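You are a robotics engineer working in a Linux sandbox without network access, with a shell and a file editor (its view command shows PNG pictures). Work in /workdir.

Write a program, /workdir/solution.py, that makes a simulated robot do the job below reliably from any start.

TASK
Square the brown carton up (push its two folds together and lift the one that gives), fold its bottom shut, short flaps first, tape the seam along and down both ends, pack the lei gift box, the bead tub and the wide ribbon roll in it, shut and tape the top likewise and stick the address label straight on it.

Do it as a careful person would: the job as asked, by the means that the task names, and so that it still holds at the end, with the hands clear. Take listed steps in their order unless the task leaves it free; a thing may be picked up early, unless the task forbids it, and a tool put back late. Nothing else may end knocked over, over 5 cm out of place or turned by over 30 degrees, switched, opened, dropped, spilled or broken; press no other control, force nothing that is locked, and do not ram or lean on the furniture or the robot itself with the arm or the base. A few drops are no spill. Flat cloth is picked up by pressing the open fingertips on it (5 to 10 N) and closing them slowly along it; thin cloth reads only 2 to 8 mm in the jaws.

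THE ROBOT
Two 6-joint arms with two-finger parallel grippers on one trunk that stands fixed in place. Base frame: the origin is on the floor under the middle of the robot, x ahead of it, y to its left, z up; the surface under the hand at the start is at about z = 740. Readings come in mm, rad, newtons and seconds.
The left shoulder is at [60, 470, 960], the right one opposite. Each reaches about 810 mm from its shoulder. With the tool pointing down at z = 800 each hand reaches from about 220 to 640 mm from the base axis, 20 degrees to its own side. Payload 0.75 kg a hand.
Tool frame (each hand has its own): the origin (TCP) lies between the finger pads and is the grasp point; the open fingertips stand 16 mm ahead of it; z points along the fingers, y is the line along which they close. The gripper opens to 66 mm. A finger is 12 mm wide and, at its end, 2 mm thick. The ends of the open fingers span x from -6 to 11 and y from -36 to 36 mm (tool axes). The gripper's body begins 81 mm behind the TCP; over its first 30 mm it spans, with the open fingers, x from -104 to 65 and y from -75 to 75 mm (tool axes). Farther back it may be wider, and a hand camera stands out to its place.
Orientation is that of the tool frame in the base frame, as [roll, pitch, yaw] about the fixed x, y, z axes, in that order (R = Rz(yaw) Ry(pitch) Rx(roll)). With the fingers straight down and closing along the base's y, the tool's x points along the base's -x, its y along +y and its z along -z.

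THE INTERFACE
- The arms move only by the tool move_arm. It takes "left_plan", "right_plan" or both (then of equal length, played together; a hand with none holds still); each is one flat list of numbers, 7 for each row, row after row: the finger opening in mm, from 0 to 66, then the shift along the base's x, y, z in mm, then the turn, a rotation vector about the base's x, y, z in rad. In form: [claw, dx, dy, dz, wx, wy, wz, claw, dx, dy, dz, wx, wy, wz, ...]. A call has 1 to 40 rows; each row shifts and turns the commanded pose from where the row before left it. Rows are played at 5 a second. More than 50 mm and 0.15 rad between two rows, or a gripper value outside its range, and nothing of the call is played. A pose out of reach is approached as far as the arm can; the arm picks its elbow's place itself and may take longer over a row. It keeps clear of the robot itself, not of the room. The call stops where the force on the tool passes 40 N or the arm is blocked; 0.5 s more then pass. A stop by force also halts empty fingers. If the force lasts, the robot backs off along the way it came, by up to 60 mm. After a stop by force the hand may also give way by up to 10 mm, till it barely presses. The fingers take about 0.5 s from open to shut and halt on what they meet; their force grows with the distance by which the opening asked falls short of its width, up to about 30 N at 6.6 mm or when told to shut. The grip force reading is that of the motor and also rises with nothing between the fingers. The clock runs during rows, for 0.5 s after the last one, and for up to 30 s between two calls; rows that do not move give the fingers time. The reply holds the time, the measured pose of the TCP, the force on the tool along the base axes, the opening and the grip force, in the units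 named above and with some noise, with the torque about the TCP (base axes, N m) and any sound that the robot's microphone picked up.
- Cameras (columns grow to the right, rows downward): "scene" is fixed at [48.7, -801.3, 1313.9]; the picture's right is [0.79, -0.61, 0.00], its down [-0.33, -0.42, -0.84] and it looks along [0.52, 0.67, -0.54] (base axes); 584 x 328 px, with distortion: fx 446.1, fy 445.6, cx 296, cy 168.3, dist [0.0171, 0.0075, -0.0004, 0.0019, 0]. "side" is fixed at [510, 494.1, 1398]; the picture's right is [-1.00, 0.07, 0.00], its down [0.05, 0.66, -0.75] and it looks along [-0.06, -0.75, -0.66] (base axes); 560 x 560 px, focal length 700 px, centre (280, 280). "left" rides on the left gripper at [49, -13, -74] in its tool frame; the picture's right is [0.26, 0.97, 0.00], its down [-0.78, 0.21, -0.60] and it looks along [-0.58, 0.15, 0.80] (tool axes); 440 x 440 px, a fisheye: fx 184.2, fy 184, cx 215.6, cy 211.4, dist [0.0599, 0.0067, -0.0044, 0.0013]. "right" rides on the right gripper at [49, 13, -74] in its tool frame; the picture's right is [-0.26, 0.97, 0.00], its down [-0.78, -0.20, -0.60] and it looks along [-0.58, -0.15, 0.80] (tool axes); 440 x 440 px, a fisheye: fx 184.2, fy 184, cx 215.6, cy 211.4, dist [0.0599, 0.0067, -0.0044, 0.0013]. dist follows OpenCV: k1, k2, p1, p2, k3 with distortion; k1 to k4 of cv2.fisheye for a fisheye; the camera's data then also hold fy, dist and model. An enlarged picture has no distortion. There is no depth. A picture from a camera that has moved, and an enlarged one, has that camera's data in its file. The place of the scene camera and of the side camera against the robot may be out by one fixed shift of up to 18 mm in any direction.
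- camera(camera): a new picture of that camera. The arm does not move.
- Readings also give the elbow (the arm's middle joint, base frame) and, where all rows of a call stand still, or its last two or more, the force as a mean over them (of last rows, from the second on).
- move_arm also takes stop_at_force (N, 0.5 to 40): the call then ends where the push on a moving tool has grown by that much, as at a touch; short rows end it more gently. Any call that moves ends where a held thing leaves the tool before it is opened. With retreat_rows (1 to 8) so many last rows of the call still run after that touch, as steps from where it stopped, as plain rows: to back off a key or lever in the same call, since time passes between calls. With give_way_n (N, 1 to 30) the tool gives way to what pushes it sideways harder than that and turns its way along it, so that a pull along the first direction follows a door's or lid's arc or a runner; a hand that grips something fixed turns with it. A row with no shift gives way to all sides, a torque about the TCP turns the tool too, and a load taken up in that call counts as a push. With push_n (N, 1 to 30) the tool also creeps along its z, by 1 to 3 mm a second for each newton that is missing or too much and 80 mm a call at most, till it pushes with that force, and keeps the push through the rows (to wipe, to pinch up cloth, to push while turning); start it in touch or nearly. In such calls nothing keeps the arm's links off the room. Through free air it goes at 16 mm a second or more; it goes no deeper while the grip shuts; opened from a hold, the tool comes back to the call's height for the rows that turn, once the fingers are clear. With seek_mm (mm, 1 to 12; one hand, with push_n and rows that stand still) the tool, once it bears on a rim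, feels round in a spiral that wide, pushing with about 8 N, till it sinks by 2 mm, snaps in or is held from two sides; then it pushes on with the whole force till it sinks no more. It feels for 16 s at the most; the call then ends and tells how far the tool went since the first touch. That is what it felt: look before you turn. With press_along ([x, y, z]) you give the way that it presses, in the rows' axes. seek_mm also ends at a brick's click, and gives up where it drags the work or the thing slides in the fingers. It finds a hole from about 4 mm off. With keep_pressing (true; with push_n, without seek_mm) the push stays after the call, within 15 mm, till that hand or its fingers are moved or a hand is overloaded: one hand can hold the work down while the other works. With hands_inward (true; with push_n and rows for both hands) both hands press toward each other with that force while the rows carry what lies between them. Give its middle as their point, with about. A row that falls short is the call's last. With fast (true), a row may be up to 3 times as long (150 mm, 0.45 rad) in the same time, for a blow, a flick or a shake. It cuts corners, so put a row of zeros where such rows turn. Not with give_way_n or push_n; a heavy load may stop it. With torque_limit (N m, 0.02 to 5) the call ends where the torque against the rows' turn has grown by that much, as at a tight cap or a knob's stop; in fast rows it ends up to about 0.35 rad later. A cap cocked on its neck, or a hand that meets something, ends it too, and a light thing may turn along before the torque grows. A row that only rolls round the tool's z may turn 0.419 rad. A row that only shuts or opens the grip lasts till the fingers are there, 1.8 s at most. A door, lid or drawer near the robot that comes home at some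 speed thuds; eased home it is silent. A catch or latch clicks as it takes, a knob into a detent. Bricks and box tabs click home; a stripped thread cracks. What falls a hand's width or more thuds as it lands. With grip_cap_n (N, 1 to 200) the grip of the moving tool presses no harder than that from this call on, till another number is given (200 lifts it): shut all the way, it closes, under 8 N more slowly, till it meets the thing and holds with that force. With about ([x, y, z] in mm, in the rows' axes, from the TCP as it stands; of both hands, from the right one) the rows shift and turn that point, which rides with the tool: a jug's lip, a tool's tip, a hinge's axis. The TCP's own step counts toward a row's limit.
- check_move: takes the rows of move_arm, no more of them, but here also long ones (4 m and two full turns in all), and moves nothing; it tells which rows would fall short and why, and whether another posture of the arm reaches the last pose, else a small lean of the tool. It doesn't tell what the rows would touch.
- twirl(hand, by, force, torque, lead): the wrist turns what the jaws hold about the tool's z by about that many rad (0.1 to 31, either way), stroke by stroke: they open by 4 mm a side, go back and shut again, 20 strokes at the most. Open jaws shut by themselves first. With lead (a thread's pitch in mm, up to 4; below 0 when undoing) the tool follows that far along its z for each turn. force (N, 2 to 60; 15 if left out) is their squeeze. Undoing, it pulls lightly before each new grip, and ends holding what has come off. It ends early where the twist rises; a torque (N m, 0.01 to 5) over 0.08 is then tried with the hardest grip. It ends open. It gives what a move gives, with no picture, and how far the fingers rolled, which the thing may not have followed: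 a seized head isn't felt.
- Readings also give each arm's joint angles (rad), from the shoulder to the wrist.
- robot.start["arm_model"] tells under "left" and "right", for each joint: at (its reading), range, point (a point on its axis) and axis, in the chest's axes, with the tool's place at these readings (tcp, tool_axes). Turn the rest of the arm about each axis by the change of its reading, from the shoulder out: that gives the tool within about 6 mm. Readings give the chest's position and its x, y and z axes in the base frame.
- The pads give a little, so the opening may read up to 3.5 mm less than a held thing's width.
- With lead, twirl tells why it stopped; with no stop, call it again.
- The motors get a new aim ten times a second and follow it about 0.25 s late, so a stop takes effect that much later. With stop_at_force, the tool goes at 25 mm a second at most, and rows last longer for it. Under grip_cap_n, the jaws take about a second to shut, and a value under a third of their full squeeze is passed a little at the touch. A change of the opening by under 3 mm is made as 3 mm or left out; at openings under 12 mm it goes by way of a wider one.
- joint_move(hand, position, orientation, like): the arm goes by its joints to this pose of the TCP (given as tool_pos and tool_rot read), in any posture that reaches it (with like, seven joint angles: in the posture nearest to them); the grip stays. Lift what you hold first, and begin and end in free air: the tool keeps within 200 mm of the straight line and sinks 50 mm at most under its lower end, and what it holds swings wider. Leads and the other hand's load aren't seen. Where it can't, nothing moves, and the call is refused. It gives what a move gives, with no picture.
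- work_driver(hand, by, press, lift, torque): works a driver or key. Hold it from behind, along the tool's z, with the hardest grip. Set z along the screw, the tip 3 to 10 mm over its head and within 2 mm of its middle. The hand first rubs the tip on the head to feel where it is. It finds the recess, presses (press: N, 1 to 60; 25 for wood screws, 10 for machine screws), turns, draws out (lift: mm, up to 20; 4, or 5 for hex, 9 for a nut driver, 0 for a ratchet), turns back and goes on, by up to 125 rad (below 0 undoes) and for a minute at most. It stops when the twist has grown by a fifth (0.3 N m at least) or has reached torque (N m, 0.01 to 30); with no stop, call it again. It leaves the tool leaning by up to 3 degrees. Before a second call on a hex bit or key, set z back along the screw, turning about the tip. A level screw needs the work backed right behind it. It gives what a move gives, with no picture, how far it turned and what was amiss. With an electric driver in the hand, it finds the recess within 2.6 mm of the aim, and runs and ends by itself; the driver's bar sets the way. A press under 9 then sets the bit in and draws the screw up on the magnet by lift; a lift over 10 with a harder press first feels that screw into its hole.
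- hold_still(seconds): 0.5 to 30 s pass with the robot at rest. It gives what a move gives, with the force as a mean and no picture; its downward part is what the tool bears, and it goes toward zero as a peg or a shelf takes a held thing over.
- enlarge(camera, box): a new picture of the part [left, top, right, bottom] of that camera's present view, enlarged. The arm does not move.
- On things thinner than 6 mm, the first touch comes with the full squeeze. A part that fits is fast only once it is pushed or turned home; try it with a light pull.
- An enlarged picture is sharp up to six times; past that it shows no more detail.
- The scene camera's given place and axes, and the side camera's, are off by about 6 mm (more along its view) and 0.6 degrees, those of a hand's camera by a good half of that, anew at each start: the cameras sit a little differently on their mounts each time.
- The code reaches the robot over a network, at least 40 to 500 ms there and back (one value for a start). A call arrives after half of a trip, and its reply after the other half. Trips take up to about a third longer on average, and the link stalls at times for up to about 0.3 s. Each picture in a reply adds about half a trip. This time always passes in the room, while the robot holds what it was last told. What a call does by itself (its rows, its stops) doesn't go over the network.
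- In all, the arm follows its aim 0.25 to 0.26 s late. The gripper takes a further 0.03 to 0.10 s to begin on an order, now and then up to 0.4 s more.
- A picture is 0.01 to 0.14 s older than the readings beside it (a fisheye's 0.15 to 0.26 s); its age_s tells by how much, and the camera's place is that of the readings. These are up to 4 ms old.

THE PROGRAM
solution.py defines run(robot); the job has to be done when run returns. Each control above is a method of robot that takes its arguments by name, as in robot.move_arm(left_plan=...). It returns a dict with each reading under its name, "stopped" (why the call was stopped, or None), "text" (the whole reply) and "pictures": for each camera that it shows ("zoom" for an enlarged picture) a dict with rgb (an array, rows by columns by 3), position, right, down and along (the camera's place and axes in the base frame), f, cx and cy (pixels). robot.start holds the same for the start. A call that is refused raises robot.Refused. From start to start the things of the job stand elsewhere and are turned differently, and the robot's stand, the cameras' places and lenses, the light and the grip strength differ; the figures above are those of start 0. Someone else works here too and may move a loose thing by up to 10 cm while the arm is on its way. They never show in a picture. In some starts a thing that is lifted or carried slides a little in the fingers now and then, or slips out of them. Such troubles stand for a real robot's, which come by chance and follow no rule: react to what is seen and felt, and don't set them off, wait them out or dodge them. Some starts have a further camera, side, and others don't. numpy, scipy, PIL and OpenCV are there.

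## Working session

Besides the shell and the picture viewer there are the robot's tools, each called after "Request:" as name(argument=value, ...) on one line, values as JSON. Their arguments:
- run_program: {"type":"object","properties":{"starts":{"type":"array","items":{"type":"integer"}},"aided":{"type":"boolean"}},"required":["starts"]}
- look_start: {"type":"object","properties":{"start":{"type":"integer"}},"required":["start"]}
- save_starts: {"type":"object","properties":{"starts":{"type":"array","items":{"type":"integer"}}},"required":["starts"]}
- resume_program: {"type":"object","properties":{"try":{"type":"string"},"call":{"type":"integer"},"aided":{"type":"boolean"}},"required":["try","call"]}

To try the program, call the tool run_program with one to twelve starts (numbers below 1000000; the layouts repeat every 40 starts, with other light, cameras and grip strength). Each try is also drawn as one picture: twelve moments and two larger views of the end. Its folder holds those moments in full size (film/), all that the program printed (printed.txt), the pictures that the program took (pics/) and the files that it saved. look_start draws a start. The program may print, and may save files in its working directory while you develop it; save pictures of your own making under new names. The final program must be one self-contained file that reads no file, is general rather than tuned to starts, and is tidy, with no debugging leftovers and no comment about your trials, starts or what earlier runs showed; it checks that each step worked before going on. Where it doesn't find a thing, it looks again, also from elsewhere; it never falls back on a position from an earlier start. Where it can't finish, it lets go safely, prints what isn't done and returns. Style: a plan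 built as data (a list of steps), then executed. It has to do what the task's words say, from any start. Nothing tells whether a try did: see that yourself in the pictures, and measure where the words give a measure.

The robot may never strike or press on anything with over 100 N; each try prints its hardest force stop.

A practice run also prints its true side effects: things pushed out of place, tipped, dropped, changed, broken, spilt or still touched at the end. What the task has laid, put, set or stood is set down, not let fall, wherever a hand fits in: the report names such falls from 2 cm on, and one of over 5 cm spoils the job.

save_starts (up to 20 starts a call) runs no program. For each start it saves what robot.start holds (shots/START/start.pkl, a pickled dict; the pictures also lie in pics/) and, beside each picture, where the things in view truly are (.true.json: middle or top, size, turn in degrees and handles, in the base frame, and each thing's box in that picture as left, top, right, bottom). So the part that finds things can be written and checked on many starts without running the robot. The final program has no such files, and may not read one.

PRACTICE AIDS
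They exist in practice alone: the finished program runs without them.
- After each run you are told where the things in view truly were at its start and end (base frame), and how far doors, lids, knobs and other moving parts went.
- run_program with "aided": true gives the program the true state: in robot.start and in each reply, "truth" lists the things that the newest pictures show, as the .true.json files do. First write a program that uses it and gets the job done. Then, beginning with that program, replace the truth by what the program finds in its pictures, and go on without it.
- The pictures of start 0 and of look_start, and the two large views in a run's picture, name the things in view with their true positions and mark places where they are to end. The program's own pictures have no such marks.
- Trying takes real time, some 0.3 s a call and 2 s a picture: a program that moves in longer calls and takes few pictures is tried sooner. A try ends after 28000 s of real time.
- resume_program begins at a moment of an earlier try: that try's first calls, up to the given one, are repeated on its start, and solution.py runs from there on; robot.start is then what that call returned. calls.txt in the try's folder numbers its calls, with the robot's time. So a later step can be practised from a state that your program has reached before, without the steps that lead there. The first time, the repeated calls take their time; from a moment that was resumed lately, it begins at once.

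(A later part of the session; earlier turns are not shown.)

```bash
cd /workdir && ls src && wc -l src/* && cat src/g_plan.py
```

```text
__pycache__
a_geom.py
b_arm.py
c_room.py
d_sight.py
e_eyes.py
f_job.py
g_plan.py
      0 src/__pycache__
    112 src/a_geom.py
    300 src/b_arm.py
    310 src/c_room.py
     92 src/d_sight.py
    411 src/e_eyes.py
    992 src/f_job.py
     55 src/g_plan.py
   2272 totalwc: src/__pycache__: Is a directory
```

```bash
cd /workdir && sed -n 1,520p src/f_job.py
```

```text
from e_eyes import *
from functools import partial

# ---------------------------------------------------------------- the job

TIP = vec(2, 0, 16)                       # the middle of the fingers' ends, in the tool frame
NAIL = vec(7, 0, 16)                      # their corner on the camera's side
GRIPPING = 40                             # fingertips that lean farther than this slide on card
GAPING, PIN_MOMENT = 20, 1150             # how far it stays open once prised; what holds it down then (N mm)
KEPT, OVERBENT = 0.6, 154                 # a flap keeps this part of the angle that it was bent to
WORK_SPOTS = grid(range(340, 441, 10), range(-320, -139, 10), range(-74, -37, 3))   # x, y, yaw for taping
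WORK_SPOT, WORK_LEEWAY = (355, -190, -47), (80, 80, 16)
TURNING_SPOTS = grid(range(340, 501, 20), range(-350, -99, 25), range(-110, -49, 10))
SHORT_FLAP, LONG_FLAP = {"left": 3, "right": 1}, {"left": 2, "right": 0}
# Where the goods go in the carton: all in its middle, where the short flaps pass them when they are creased.
PACKED = {"gift box": Frame((0, 0, -26), rot_z(90)), "ribbon roll": Frame((0, 31, 9.5), rot_z(90)),
          "bead tub": Frame((0, -29, 12.5), rot_z(90))}


# The roller's strokes: along the carton, up it, the handle's slant, and the push in these two directions.
# It goes round the corners unpressed, since the soft arm would slip off them.
WALL_RUN, TOP_RUN, FREE = END + ROLLER_RADIUS, TOP + ROLLER_RADIUS, (0, 0)
TAPE_START = [
    [(WALL_RUN + 14, TOP - 40, -58, FREE)],
    [(WALL_RUN, TOP - 40, -58, FREE), (WALL_RUN, TOP - 40, -58, (-6, 0))],
    [(WALL_RUN, TOP - 23, -58, (-6, 1))],
    [(WALL_RUN, TOP - 8, -58, (-6, 0))],
    [(WALL_RUN + 2, TOP - 4, -58, FREE), (WALL_RUN + 1, TOP_RUN + 8, -50, (0, 1))],
    [(END - 20, TOP_RUN + 8, -30, (-1, 0))],
    [(END - 20, TOP_RUN, -20, (-1, -8))],
    [(60, TOP_RUN, -5, (-1, -8))],
    [(30, TOP_RUN, 0, (-1, -8))]]
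TAPE_TOP = [
    [(-20, TOP_RUN, 5, (-1.5, -8))],
    [(-65, TOP_RUN, 10, (-1.5, -8))],
    [(-END + 10, TOP_RUN, 12, (-1.5, -8))],
    [(-END + 6, TOP_RUN + 6, 20, (-1, 1)), (-WALL_RUN - 8, TOP_RUN + 3, 64, (-2, 1))],
    [(-WALL_RUN - 8, TOP - 12, 80, (-1, 0))]]
TAPE_END = [
    [(-WALL_RUN, TOP - 12, 80, FREE), (-WALL_RUN, TOP - 12, 80, (6, 0))],
    [(-WALL_RUN, TOP - 48, 78, (6, -3))],
    [(-WALL_RUN - 6, TOP - 48, 76, FREE)]]
TAPE_ON, TAPE_OFF = (WALL_RUN + 25, TOP - 34, -54, FREE), (-WALL_RUN - 75, TOP - 20, 32, FREE)
# Where the left hand may hold meanwhile: its opening, and its places across the carton.
TAPE_RUN = [(66, 0, TAPE_START), (0, (52, 58), TAPE_TOP), (0, (0, 15, 30), TAPE_END)]

# Grips on the gun's handle: along it, the fingers' turn against it, their tilt and their roll.
SLIDING_GRIPS = grid((-20, -50, -80), (-8, 0, 8), (-15, 0, 20, 40), (0, 180))
TAPING_GRIPS = grid(0, range(-16, 17), 0, 180)

LABELLED = Frame((0, 33, TOP))   # where the label goes: lengthwise on the far half of the top
LABEL_FREE = 97                  # how much of it stands out of the fingers


def touching(at, R, way, grip=0):
    """The tool pose whose foremost fingertip edge along a way lies on the surface through a point."""
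    reach = np.abs(way @ R) @ vec(5, 2 + grip / 2, 0)
    return placed(TIP, at - np.multiply.outer(reach, way), R)


def moved(aim, shift, grip=None):
    """The same aim at another place, with no push."""
    return Aim(aim.pose.shifted(shift), aim.grip if grip is None else grip, carton=aim.carton, flip=aim.flip)


def backed(aim, distance):
    return moved(aim, aim.pose.way(0, 0, -distance))


def countering(hold, aim):
    """A hold that takes up its share of the other hand's push."""
    return replace(hold, push=hold.push - aim.push * (0.6, 0.6, 0))


def each(paths, pick):
    return {hand: pick(path) for hand, path in paths.items()}


def corner(carton):
    """A lying carton's near left corner on the table, with x along its near edge and z up."""
    return carton.wall(0) @ Frame((-WALLS[0][0] / 2, -CARD / 2, WALLS[0][1] / 2 + FLAP), rot_x(-90))


def standing(carton, x, y, yaw, turn=0):
    """A carton set down elsewhere, turned about its length."""
    return carton.set_down(Frame((x, y, 0), rot_z(yaw - carton.pose.yaw) @ carton.pose.R @ rot_x(turn)))


def quarter(carton):
    """The carton's next turn: first its near end, the bottom, goes up; once that is shut, it goes back and on down."""
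    return 90 if carton.upper == SHUT else -90


def folded(carton, flaps, angle):
    return replace(carton, upper=tuple(angle if i in flaps else old for i, old in enumerate(carton.upper)))


def pinching(carton, i, x, tilt, roll, reach=32):
    """The aim that has the open fingers round a flap."""
    return Aim(carton.flap(i) @ placed(TIP, points(x, 0, reach), lean(180, tilt, roll)), 40, carton=carton)


def on_flap(carton, i, stages, grip, place, heading, last_heading, tilt, last_tilt, roll):
    """Aims on a flap's outer face, or with forces below zero on its inner one.

    Each stage gives the flap's angle, the distance from its crease, the force and the gap.
    """
    aims, side = [], np.sign(sum(stage[2] for stage in stages))
    for angle, reach, force, gap in stages:
        flap, part = carton.flap(i, angle), np.clip(abs(angle) / 60 - 0.5, 0, 1)
        R = lean(bearing(side * carton.wall(i).R[:, 1]) + heading + part * (last_heading - heading),
                 tilt + part * (last_tilt - tilt), roll)
        at = flap(0, -side * (CARD / 2 + gap), reach) + carton.pose.way(place, 0, 0)
        aims.append(Aim(touching(at, R, side * flap.R[:, 1], grip), grip, force * flap.R[:, 1], folded(carton, [i], angle)))
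    return aims


class Job:
    def __init__(self, robot):
        self.arms = Arms(robot)
        self.room = Room(self.arms)
        self.eyes = Eyes(self.arms, self.room)
        self.taken, self.put_back = None, None   # what a hand has picked up, and how to set it down again

    @property
    def carton(self):
        return self.room.carton

    def clearances(self, carton):
        """How far a carton is from the other things, and how far inside the table's edge."""
        edges = np.concatenate([outlines(block)[2] for block in carton.blocks()])
        others = self.room.blocks(without=("table", "carton"))
        return vec(min(block.distance(edges).min() for block in others), self.eyes.on_table(edges).min())

    def keep_free(self, carton, gap=12, overhang=None):
        overhang = overhang or (58 if stands(carton.pose) else 35)
        self.room.allow(min(self.clearances(carton) + (-gap, overhang)), "carton")

    def approach(self, **aims):
        """Bring the hands up to the carton, and make sure that it is still there."""
        self.room.travel(**aims)
        self.arms.settle(*aims)
        right = self.arms["right"]
        tape = posed(right.pose @ self.gun_in_hand, SHAPES["gun"].bulk[:1]) if right.load else ()
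        seen, quality = self.eyes.see_carton(self.eyes.snap(*aims), self.carton, True, tape)
        ends = [carton.wall(0)((-110, 110), 0, 0) for carton in (seen, self.carton)]
        if quality < 0.6 or length(ends[0] - ends[1]).max() > 22:
            raise Trouble("the carton is not where it was")

    def check_flaps(self, flaps, low, high=120):
        self.eyes.find_carton()
        if not all(low < self.carton.upper[i] < high for i in flaps):
            raise Trouble("a flap has not stayed folded")

    def pinch(self, hand, force=200):
        if not 1.2 < self.arms.squeeze(hand, force) < 9:
            raise Trouble("the flap is not in the fingers")

    def let_go(self, **aims):
        """Ease the hands' pushes and part the fingers, so that they drag nothing along, and draw them back."""
        paths = {}
        for hand, aim in aims.items():
            arm = self.arms[hand]
            eased = Aim(arm.pose.shifted(-5 * unit(arm.aim.push - 0.1 * UP)), arm.aim.grip)
            paths[hand] = [eased] + [moved(each, 0, max(each.grip, 12)) for each in [eased] * 3 + [aim]]
        self.arms.move(**paths, speed=80)

    def park(self, *hands):
        self.room.travel(**{hand: PARKED[hand] for hand in hands})

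    def recover(self):
        """Take the hands off whatever they touch, and set down what they still hold."""
        self.arms.rest(1)
        for hand, arm in reversed(self.arms.arm.items()):
            if arm.has_lost_it():
                self.eyes.poses[self.taken] = Frame((*arm.pose(arm.cargo[:, :3].mean(0))[:2], TABLE_Z))
                self.put_back = None
                arm.empty()
            with suppress(Trouble):
                self.arms.withdraw(hand)
        if self.put_back:
            self.park(*(hand for hand in HANDS if not self.arms[hand].holds))
            self.put_back()

    def survey(self):
        self.eyes.survey()
        self.gun_home = self.gun_place = self.eyes.poses["gun"]

    # ------------------------------------------------------------ things that have slipped from the fingers

    def tip_over(self, name, hand):
        """Grip a fallen thing, and roll it about its length till it tips on by itself."""
        def path(along, up, tilt, roll):
            grasp = Aim(Frame(part.pose(along, 0, 0) + points(0, 0, up), lean(pose.yaw, tilt, roll)), 66)
            rolled = [Aim(stage @ pose.inverse() @ grasp.pose, 66) for stage in stages]
            return [backed(grasp, 70), grasp, *rolled, backed(rolled[-1], 70)]

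        def resting(stage):
            rims = [face for block in posed(stage, shape.bulk or shape.parts) for face in outlines(block)]
            return stage.shifted((TABLE_Z + 3 - np.concatenate(rims)[:, 2].min()) * UP)

        arms, pose, shape = self.arms, self.eyes.poses[name], SHAPES[name]
        last = Frame(pose.p, rot_z(pose.yaw) @ rot_x(-100 if stands(pose) else 35 * np.sign(pose.R[2, 1])))
        stages = [resting(pose.toward(last, done)) for done in np.linspace(0, 1, 5)]
        part, *self.room.things[name] = posed(pose, [*shape.parts, *shape.bulk])
        places = ((34, 20, 0, -20), (0, 4, 8)) if name == "gun" else (0, (8, 12))
        options = grid(*places, range(-30, 46, 15), (0, 180))
        over, grasp, *rolled, away = self.room.choose(hand, path, options, abs(options.T - (34, 0, 0, 0)) @ (1, 3, 1, 0) / 100)
        self.room.travel(**{hand: over})
        arms.settle(hand)
        arms.move(**{hand: grasp}, speed=25)
        if arms.squeeze(hand, 200 if name == "gun" else 10) < 12:
            raise Trouble(f"the {name} is not in the fingers")
        arms.move(**{hand: [moved(aim, 0, 0) for aim in rolled]}, speed=50, turn=22)
        note("see")
        arms.move(**{hand: rolled[-1:] * 4 + [away]}, speed=50)

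    def set_upright(self, name):
        """A thing's pose; it is first found if it was lost, and rolled back if it has fallen over."""
        upright = lambda pose: pose.R[2, 2] > 0.5 or stands(pose) and name != "gun"
        for _ in range(4):
            pose = self.eyes.poses[name]
            hand = HANDS[int(name == "gun" or pose.p[1] < 0)]
            if name in self.room.things and upright(pose) or upright(pose := self.eyes.seek(name, hand)):
                return pose
            self.tip_over(name, hand)
        raise Trouble(f"the {name} does not stand up")

    # ------------------------------------------------------------ moving the carton over the table

    def stages_to(self, goal):
        """The carton on its way to a goal; it first draws aside where it would brush something."""
        needed = min(self.clearances(self.carton)[0], 5)
        for aside in ((0, 0, 0), (0, -15, 0), (0, -30, 0), (-30, 0, 0)):
            first = self.carton.pose.shifted(aside)
            stages = [replace(self.carton, pose=first.toward(goal.pose, part)) for part in np.linspace(0, 1, 7)]
            if all(self.clearances(stage)[0] >= needed for stage in stages[1:-1]):
                return [self.carton] * any(aside) + stages[::3]
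        raise Trouble("the carton has no room")

    def drag_plan(self, goal):
        def path(along, across, heading, tilt):
            pose = touching(points(along, across, height), lean(heading, tilt), -UP)
            aims = [Aim(corner(carton) @ pose, 50, -9 * UP, carton) if flat
                    else Aim(Frame(carton.pose.p, rot_z(carton.pose.yaw)) @ pose, 30, -7 * UP, carton) for carton in stages]
            return [moved(aims[0], 50 * UP)] + aims + [moved(aims[-1], 50 * UP)]

        stages, flat, both = self.stages_to(goal), goal.angle < 9, abs(goal.pose.yaw - self.carton.pose.yaw) > 0.01
        if flat:
            height, left, right = 8, ((28, 60), (35, 80, 130)), (205 if both else 180, 126)
        else:
            behind = 30 * unit(self.carton.pose.p - goal.pose.p + 1e-6) @ rot_z(goal.pose.yaw)[:, 1]
            height, left, right = TOP if goal.pose.R[2, 2] > 0.5 else SIDE, ((-85, -65), behind), (80 * both, behind)
        paths, options = {}, grid(*left, range(-15, 76, 15), (0, 12, 24, 36))
        if both:
            paths["left"] = self.room.choose("left", path, options, options.T @ (1, -1, 0, 3) / 300, [], flips=[1])
        options = grid(*right, range(90, 181, 15), (0, 10, 20))
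        paths["right"] = self.room.choose("right", path, options, options.T @ (0, 0, -1, 3) / 300,
                                          paths.get("left", []), flips=[1])
        return paths

    def drag(self, goal):
        """Press the flat or shut carton and draw it over the table; it takes both hands to turn it."""
        def drawing(path):
            pull = 0.39 * length(path[1].push) * unit(path[-2].pose.p - path[1].pose.p + 1e-6)
            return [replace(aim, push=aim.push + pull) for aim in path[1:-1]]

        paths = self.drag_plan(goal)
        self.approach(**each(paths, lambda path: path[0]))
        self.arms.move(**each(paths, lambda path: [moved(path[1], 4 * UP), path[1]]), speed=40)
        self.arms.move(**each(paths, drawing), speed=50, turn=15, wait=2)
        self.let_go(**each(paths, lambda path: path[-1]))
        self.room.carton = goal

    def slide_plan(self, goal):
        def path(reach, *hold):
            first, *_, last = aims = [pinching(carton, i, *hold, reach) for carton in stages]
            return [backed(first, 65)] + aims + [backed(last, 65)]

        stages = self.stages_to(goal)
        if goal.pose.R[2, 2] < 0.5:
            i, options = 1, grid((44, 50, 56), (-40, -20, 0), range(40, 61, 5), (0, 180))
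        elif goal.upper[0] > 25:
            i, options = 2, grid((48, 56), (-85, -92), range(-75, -44, 10), (0, 180))
        else:
            i, options = 0, grid(32, 0, range(0, 26, 5), (0, 180))
        return self.room.choose("right", path, options, options[0] / 20, [])

    def slide(self, goal):
        """Pinch a flap of the squared carton and draw it over the table."""
        over, *way, away = self.slide_plan(goal)
        self.park("left")
        self.approach(right=over)
        self.arms.move(right=way[0], speed=70)
        self.pinch("right", 15)
        self.arms.move(right=[moved(aim, 3 * UP, 0) for aim in way], speed=60, turn=25)
        self.arms.settle("right", within=3)
        self.arms.move(right=[moved(way[-1], 0, 0)] + way[-1:] * 3 + [away])
        self.room.carton = goal

    def bring(self, spots, then, best=None, leeway=(300, 300, 80)):
        """Draw the carton to a spot where then(carton) finds room: near the best one, or else near where it is."""
        def plan(x, y, yaw, moving):
            carton = standing(self.carton, x, y, yaw)
            if moving:
                self.keep_free(carton, *(0, 90) if flat else ())
            self.room.least = Room.SAFE if moving else Room.BARE
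            then(carton)
            self.room.least = Room.BARE
            if moving:
                (self.drag_plan if pressing else self.slide_plan)(carton)

        flat = self.carton.angle < 9
        pressing = flat or self.carton.upper == SHUT
        for attempt in range(5):
            here = vec(*self.carton.pose.p[:2], self.carton.pose.yaw)
            choices = np.c_[[*here, 0], np.r_[spots, np.ones_like(spots[:1])]]
            cost = choices[3] * (length((choices[:3].T - (best or here)) / leeway) + (0.6 if flat else 2) + attempt)
            *spot, moving = self.room.best_spot(plan, choices, cost, 150 if flat else 45)
            if not moving:
                return
            (self.drag if pressing else self.slide)(standing(self.carton, *spot))
            self.eyes.find_carton()
        raise Trouble("the carton does not slide")

    def ready(self, *plans):
        """Look at the standing carton, see to it that it is where some plans work, and give the first of them."""
        self.eyes.find_carton()
        self.bring(WORK_SPOTS, lambda carton: [plan(carton) for plan in plans[::-1]], WORK_SPOT, WORK_LEEWAY)
        return plans[0](self.carton)

    # ------------------------------------------------------------ squaring the carton

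    def pin_plan(self, carton):
        """How the left hand pins the lowest flap, which stands out a little from the one on it,
        and how the right holds the flat carton till then."""
        def pin(along, slant, across, up, forward=0, down=0):
            pose = placed(NAIL, points(along, across, up), aimed(points(slant, 0.48, -1), (0, 1, 0)))
            return Aim(frame @ pose, 0, frame.way(0, forward, -down), carton)

        def on_top(heading, tilt):
            return [Aim(frame @ touching(vec(200, 160, 11), lean(heading, tilt), -UP), 60, -10 * UP, carton)]

        room, frame, options = self.room, corner(carton), grid((95, 80, 65), (0.25, 0.4, 0.55, 0.68))
        room.allow(self.eyes.on_table(frame(80, -13, 0)) - 14, "left hand")
        left = room.choose("left", lambda *o: [pin(*o, 5, 4), pin(*o, -13, 4)], options, options[1] - options[0] / 50,
                           [], flips=[1])
        along, slant = room.chosen
        hold, = room.choose("right", on_top, grid((150, 180), (0, 15)), 0, left, flips=[1])
        return partial(pin, along, slant), PIN_MOMENT / along, hold

    def inside_plan(self, carton):
        """How the left hand reaches into the carton, once it gapes, to hold its lower wall down."""
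        def path(along, *way):
            aims = [Aim(corner(carton) @ touching(points(along, across, up), lean(*way), -UP), 0, carton=carton)
                    for across, up in ((-28, 200), (-26, 90), (-18, 10), (12, 7), (12, 3), (15, 3))]
            return aims + [replace(aims[4], carton=carton.opened(angle)) for angle in range(30, 131, 20)]

        options = grid((110, 95, 80, 65), range(50, 91, 10), (44, 48, 52), range(-30, 51, 10))
        *way_in, on = self.room.choose("left", path, options, abs(options[3]) / 60 - options[0] / 30, [], flips=[1])[:5]
        return way_in + [replace(on, push=-PIN_MOMENT / self.room.chosen[0] * UP)]

    def lift_plan(self, carton):
        """How the right hand's lower finger gets under the wall that rises."""
        def lift(heading, tilt, roll, angle, reach, up=0, push=(-2, 0, 0)):
            at = vec(217, 22, 4 + up) + rot_y(-angle) @ (reach, 0, -3)
            return Aim(frame @ placed(points(0, -np.sign(roll) * 25, TIP[2]), at, lean(heading, tilt, roll)), 50, frame.way(push))

        frame, options = corner(carton), grid(range(160, 221, 10), (53, 56), (90, -90))
        self.room.choose("right", lambda *o: [lift(*o, *stage) for stage in ((0, 180), (45, 140), (90, 133), (130, 133))],
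                         options, abs(options.T - (180, 56, 90)) @ (0.015, 0.1, 0.002), [], ("carton",), [1])
        return partial(lift, *self.room.chosen)

    def squaring_plan(self, carton):
        self.keep_free(carton.opened(130), 0, 99)
        inside = self.eyes.on_table(corner(carton)((356, 389), 22, 0))
        self.room.allow(max(inside.min(), -inside.max()) - 12, "right hand")
        for plan in (self.pin_plan, self.lift_plan):
            plan(carton)
        self.inside_plan(carton.opened(GAPING))

    def prise(self):
        """Pin the carton's lower layer, and lift its right fold till the creases give."""
        arms, carton = self.arms, self.carton
        (pin, force, hold), lift = self.pin_plan(carton), self.lift_plan(carton)
        nail = lambda: corner(carton).inverse()(arms["left"].pose(NAIL))
        self.approach(left=pin(-13, 55), right=moved(hold, 55 * UP))
        arms.move(left=pin(-13, 12), right=moved(hold, 9 * UP), speed=80)
        arms.move(left=pin(-13, 0, down=3), right=hold, speed=20)
        table, rise = nail()[2], 5
        level = arms["right"].pose.p[2] - hold.pose.p[2] - 2
        for _ in range(5):
            arms.move(left=pin(-13, table + rise), speed=20)
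            arms.settle("left", within=1)
            arms.move(left=pin(5, table + rise, 1.5), speed=15)
            arms.move(left=pin(nail()[1], table, 1.5, 4), speed=15)
            _, across, up = nail()
            note("pin", table, level, rise, across, up - table)
            if 1.2 < up - table < 5 and across < 9:
                break
            rise += 2 if up - table <= 1.2 else -2
            arms.move(left=pin(across - 5, up + 4), speed=20)
        else:
            raise Trouble("the fingertips find no hold on the carton's lower layer")
        arms.move(left=Aim(push=corner(carton).way(0, 1, -force)), right=moved(hold, 60 * UP))
        level -= 4 * (self.eyes.on_table(corner(carton)(356, 22, 0)) < 0)
        self.room.travel(right=lift(0, 172, 50, 0 * UP))
        arms.move(right=lift(0, 172, level + 9, 0 * UP), speed=60)
        arms.move(right=[lift(0, 170, level, (-1.5, 0, -1.5)), lift(0, 142, level, (-1.5, 0, -0.5))], speed=15)
        arms.move(right=[lift(angle, 138, level) for angle in range(5, 66, 5)], speed=30, wait=30)
        note("see")
        arms.move(right=[lift(angle, 140, level, 0 * UP) for angle in range(60, 9, -10)], speed=60)
        self.let_go(left=pin(-30, 50), right=lift(10, 185, 25, 0 * UP))
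        self.room.carton = carton.opened(GAPING)

    def overbend(self):
        """Hold the lower wall down from inside, and push the folds so far past square that they spring back to it."""
        arms, carton = self.arms, self.carton
        left, lift, first = self.inside_plan(carton), self.lift_plan(carton), max(carton.angle - 9, 2)
        self.approach(left=left[1], right=lift(first, 185, 15, 0 * UP))
        arms.move(left=left[2:4], right=lift(first, 175, 0, 0 * UP), speed=50)
        arms.move(left=left[-1], speed=20)
        arms.move(right=[lift(angle, 133) for angle in np.linspace(first, 130, 16)], speed=55)
        note("see")
        arms.rest(12)
        arms.move(right=[lift(angle, 133, 0, 0 * UP) for angle in range(120, 49, -10)] + [lift(50, 185, 0, 0 * UP)],
                  speed=70)
        self.let_go(left=left[2])
        arms.move(left=[moved(aim, 0, 25) for aim in left[1::-1]], speed=100)
        note("see")
        self.room.carton = carton.opened(85)

    def square(self):
        self.eyes.find_carton()
        if self.carton.angle < 9:
            places = range(380, 521, 5), range(-360, -119, 10)
            self.bring(grid(*places, self.carton.pose.yaw), lambda carton: self.room.allow(
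                710 - length(corner(carton)(28, 35, 0) - SHOULDER["left"]), "left arm"))
            self.bring(grid(*places, range(-118, -81, 4)), self.squaring_plan)
            self.prise()
            self.eyes.find_carton()
        if 9 <= self.carton.angle < 70:
            self.overbend()
            self.eyes.find_carton()
        if self.carton.angle < 70:
            raise Trouble("the carton has not opened")

    # ------------------------------------------------------------ turning the carton

    def carry_plan(self, start, x, y, yaw, rough=False):
        grip, goal, stages = 56, vec(x, y, start.pose.yaw + wrap(yaw - start.pose.yaw), quarter(start)), [start]
        for stage in np.linspace((*start.pose.p[:2], start.pose.yaw, 0), goal, 3 if rough else 9):
            carton = standing(replace(start, angle=90), *stage)
            stages.append(replace(carton, pose=carton.pose.shifted(22 * UP)))
        stages.append(carton)
        for carton in stages[:1:-1]:
            self.keep_free(carton, *() if carton is stages[-1] else (5, 99))

        def path(hand, across, along, roll, tip):
            def on(carton, off=0, force=0):
                inward = carton.pose.way(1 if hand == "left" else -1, 0, 0)
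                at = carton.wall(SHORT_FLAP[hand])(0, -CARD / 2, 0) + carton.pose.way(0, across, along) - off * inward
                R = aimed(inward, carton.pose.R[:, 2]) @ rot_z(roll) @ rot_y(tip)
                return Aim(touching(at, R, inward), grip, force * inward, carton)
            return [on(start, 28)] + [on(carton, 0, 9) for carton in stages] + [on(stages[-1], 28)]

        options = grid((-40, -20, 0, 20, 40), range(-20, 21, 10), range(0, 360, 30), (-9, 0, 9))
        across, along, roll, tip = options
        spread = np.abs([np.sin(np.radians(roll)), np.cos(np.radians(roll))]) * grip / 2
        fits = (abs(across) + spread[0] < 64) & (abs(along) + spread[1] <= 29)
        if abs(start.angle - 90) > 9:
            fits &= spread[0] < 1
        paths, cost = {}, abs(across) / 400 + abs(along) / 100 + abs(tip) / 120
        for hand in HANDS:
            paths[hand] = self.room.choose(hand, partial(path, hand), options[:, fits], cost[fits], [])
            fits &= (across == self.room.chosen[0]) & (along == self.room.chosen[1])
        return paths

    def carry(self, spots, cost, then):
        """Clamp the carton's ends, give it a quarter turn, and set it down where then(carton) finds room."""
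        def plan(*spot):
            then(standing(replace(self.carton, angle=90), *spot, quarter(self.carton)))
            self.room.least = Room.BARE
            self.carry_plan(self.carton, *spot, rough=True)

        paths = self.carry_plan(self.carton, *self.room.best_spot(plan, spots, cost))
        self.approach(**each(paths, lambda path: path[0]))
        self.arms.move(**each(paths, lambda path: [moved(path[1], 0), path[1]]), speed=30, wait=1)
        self.arms.move(**each(paths, lambda path: path[2:-2]), speed=80, turn=30)
        note("see")
        self.arms.move(**each(paths, lambda path: [path[-2], moved(path[-2], 0), path[-1]]), speed=35)
        carton = paths["left"][-1].carton
        self.room.carton = carton.renamed() if carton.pose.R[2, 2] < -0.5 else carton

    def turning_plan(self, carton):
        self.carry_plan(carton, *carton.pose.p[:2], carton.pose.yaw, rough=True)

    def stand_on_end(self):
        self.eyes.find_carton()
        if self.carton.pose.R[2, 2] < 0.5:
            self.bring(TURNING_SPOTS, self.turning_plan)
            self.carry(WORK_SPOTS, length((WORK_SPOTS.T - WORK_SPOT) / WORK_LEEWAY), self.short_flaps_plan)
            self.eyes.find_carton()

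    def turn_over(self):
        for _ in range(2):
            self.eyes.find_carton()
            if self.carton.upper == SHUT:
                self.bring(TURNING_SPOTS, self.turning_plan)
                cost = length((TURNING_SPOTS.T - (*self.carton.pose.p[:2], self.carton.pose.yaw)) / (250, 250, 80))
                self.carry(TURNING_SPOTS, cost, lambda carton: carton.pose.R[2, 2] < -0.5 or self.turning_plan(carton))
        self.eyes.find_carton()

    # ------------------------------------------------------------ folding the flaps

    def short_flaps_plan(self, carton):
        """How the hands push the short flaps in together, their level pads keeping the limp tube square,
        and how each then straddles an end wall and pinches its flap so far down that it springs back to level."""
        def straddling(i, tilt, roll):
            R, aims = lean(bearing(carton.wall(i).R[:, 1]), tilt, roll), []
```

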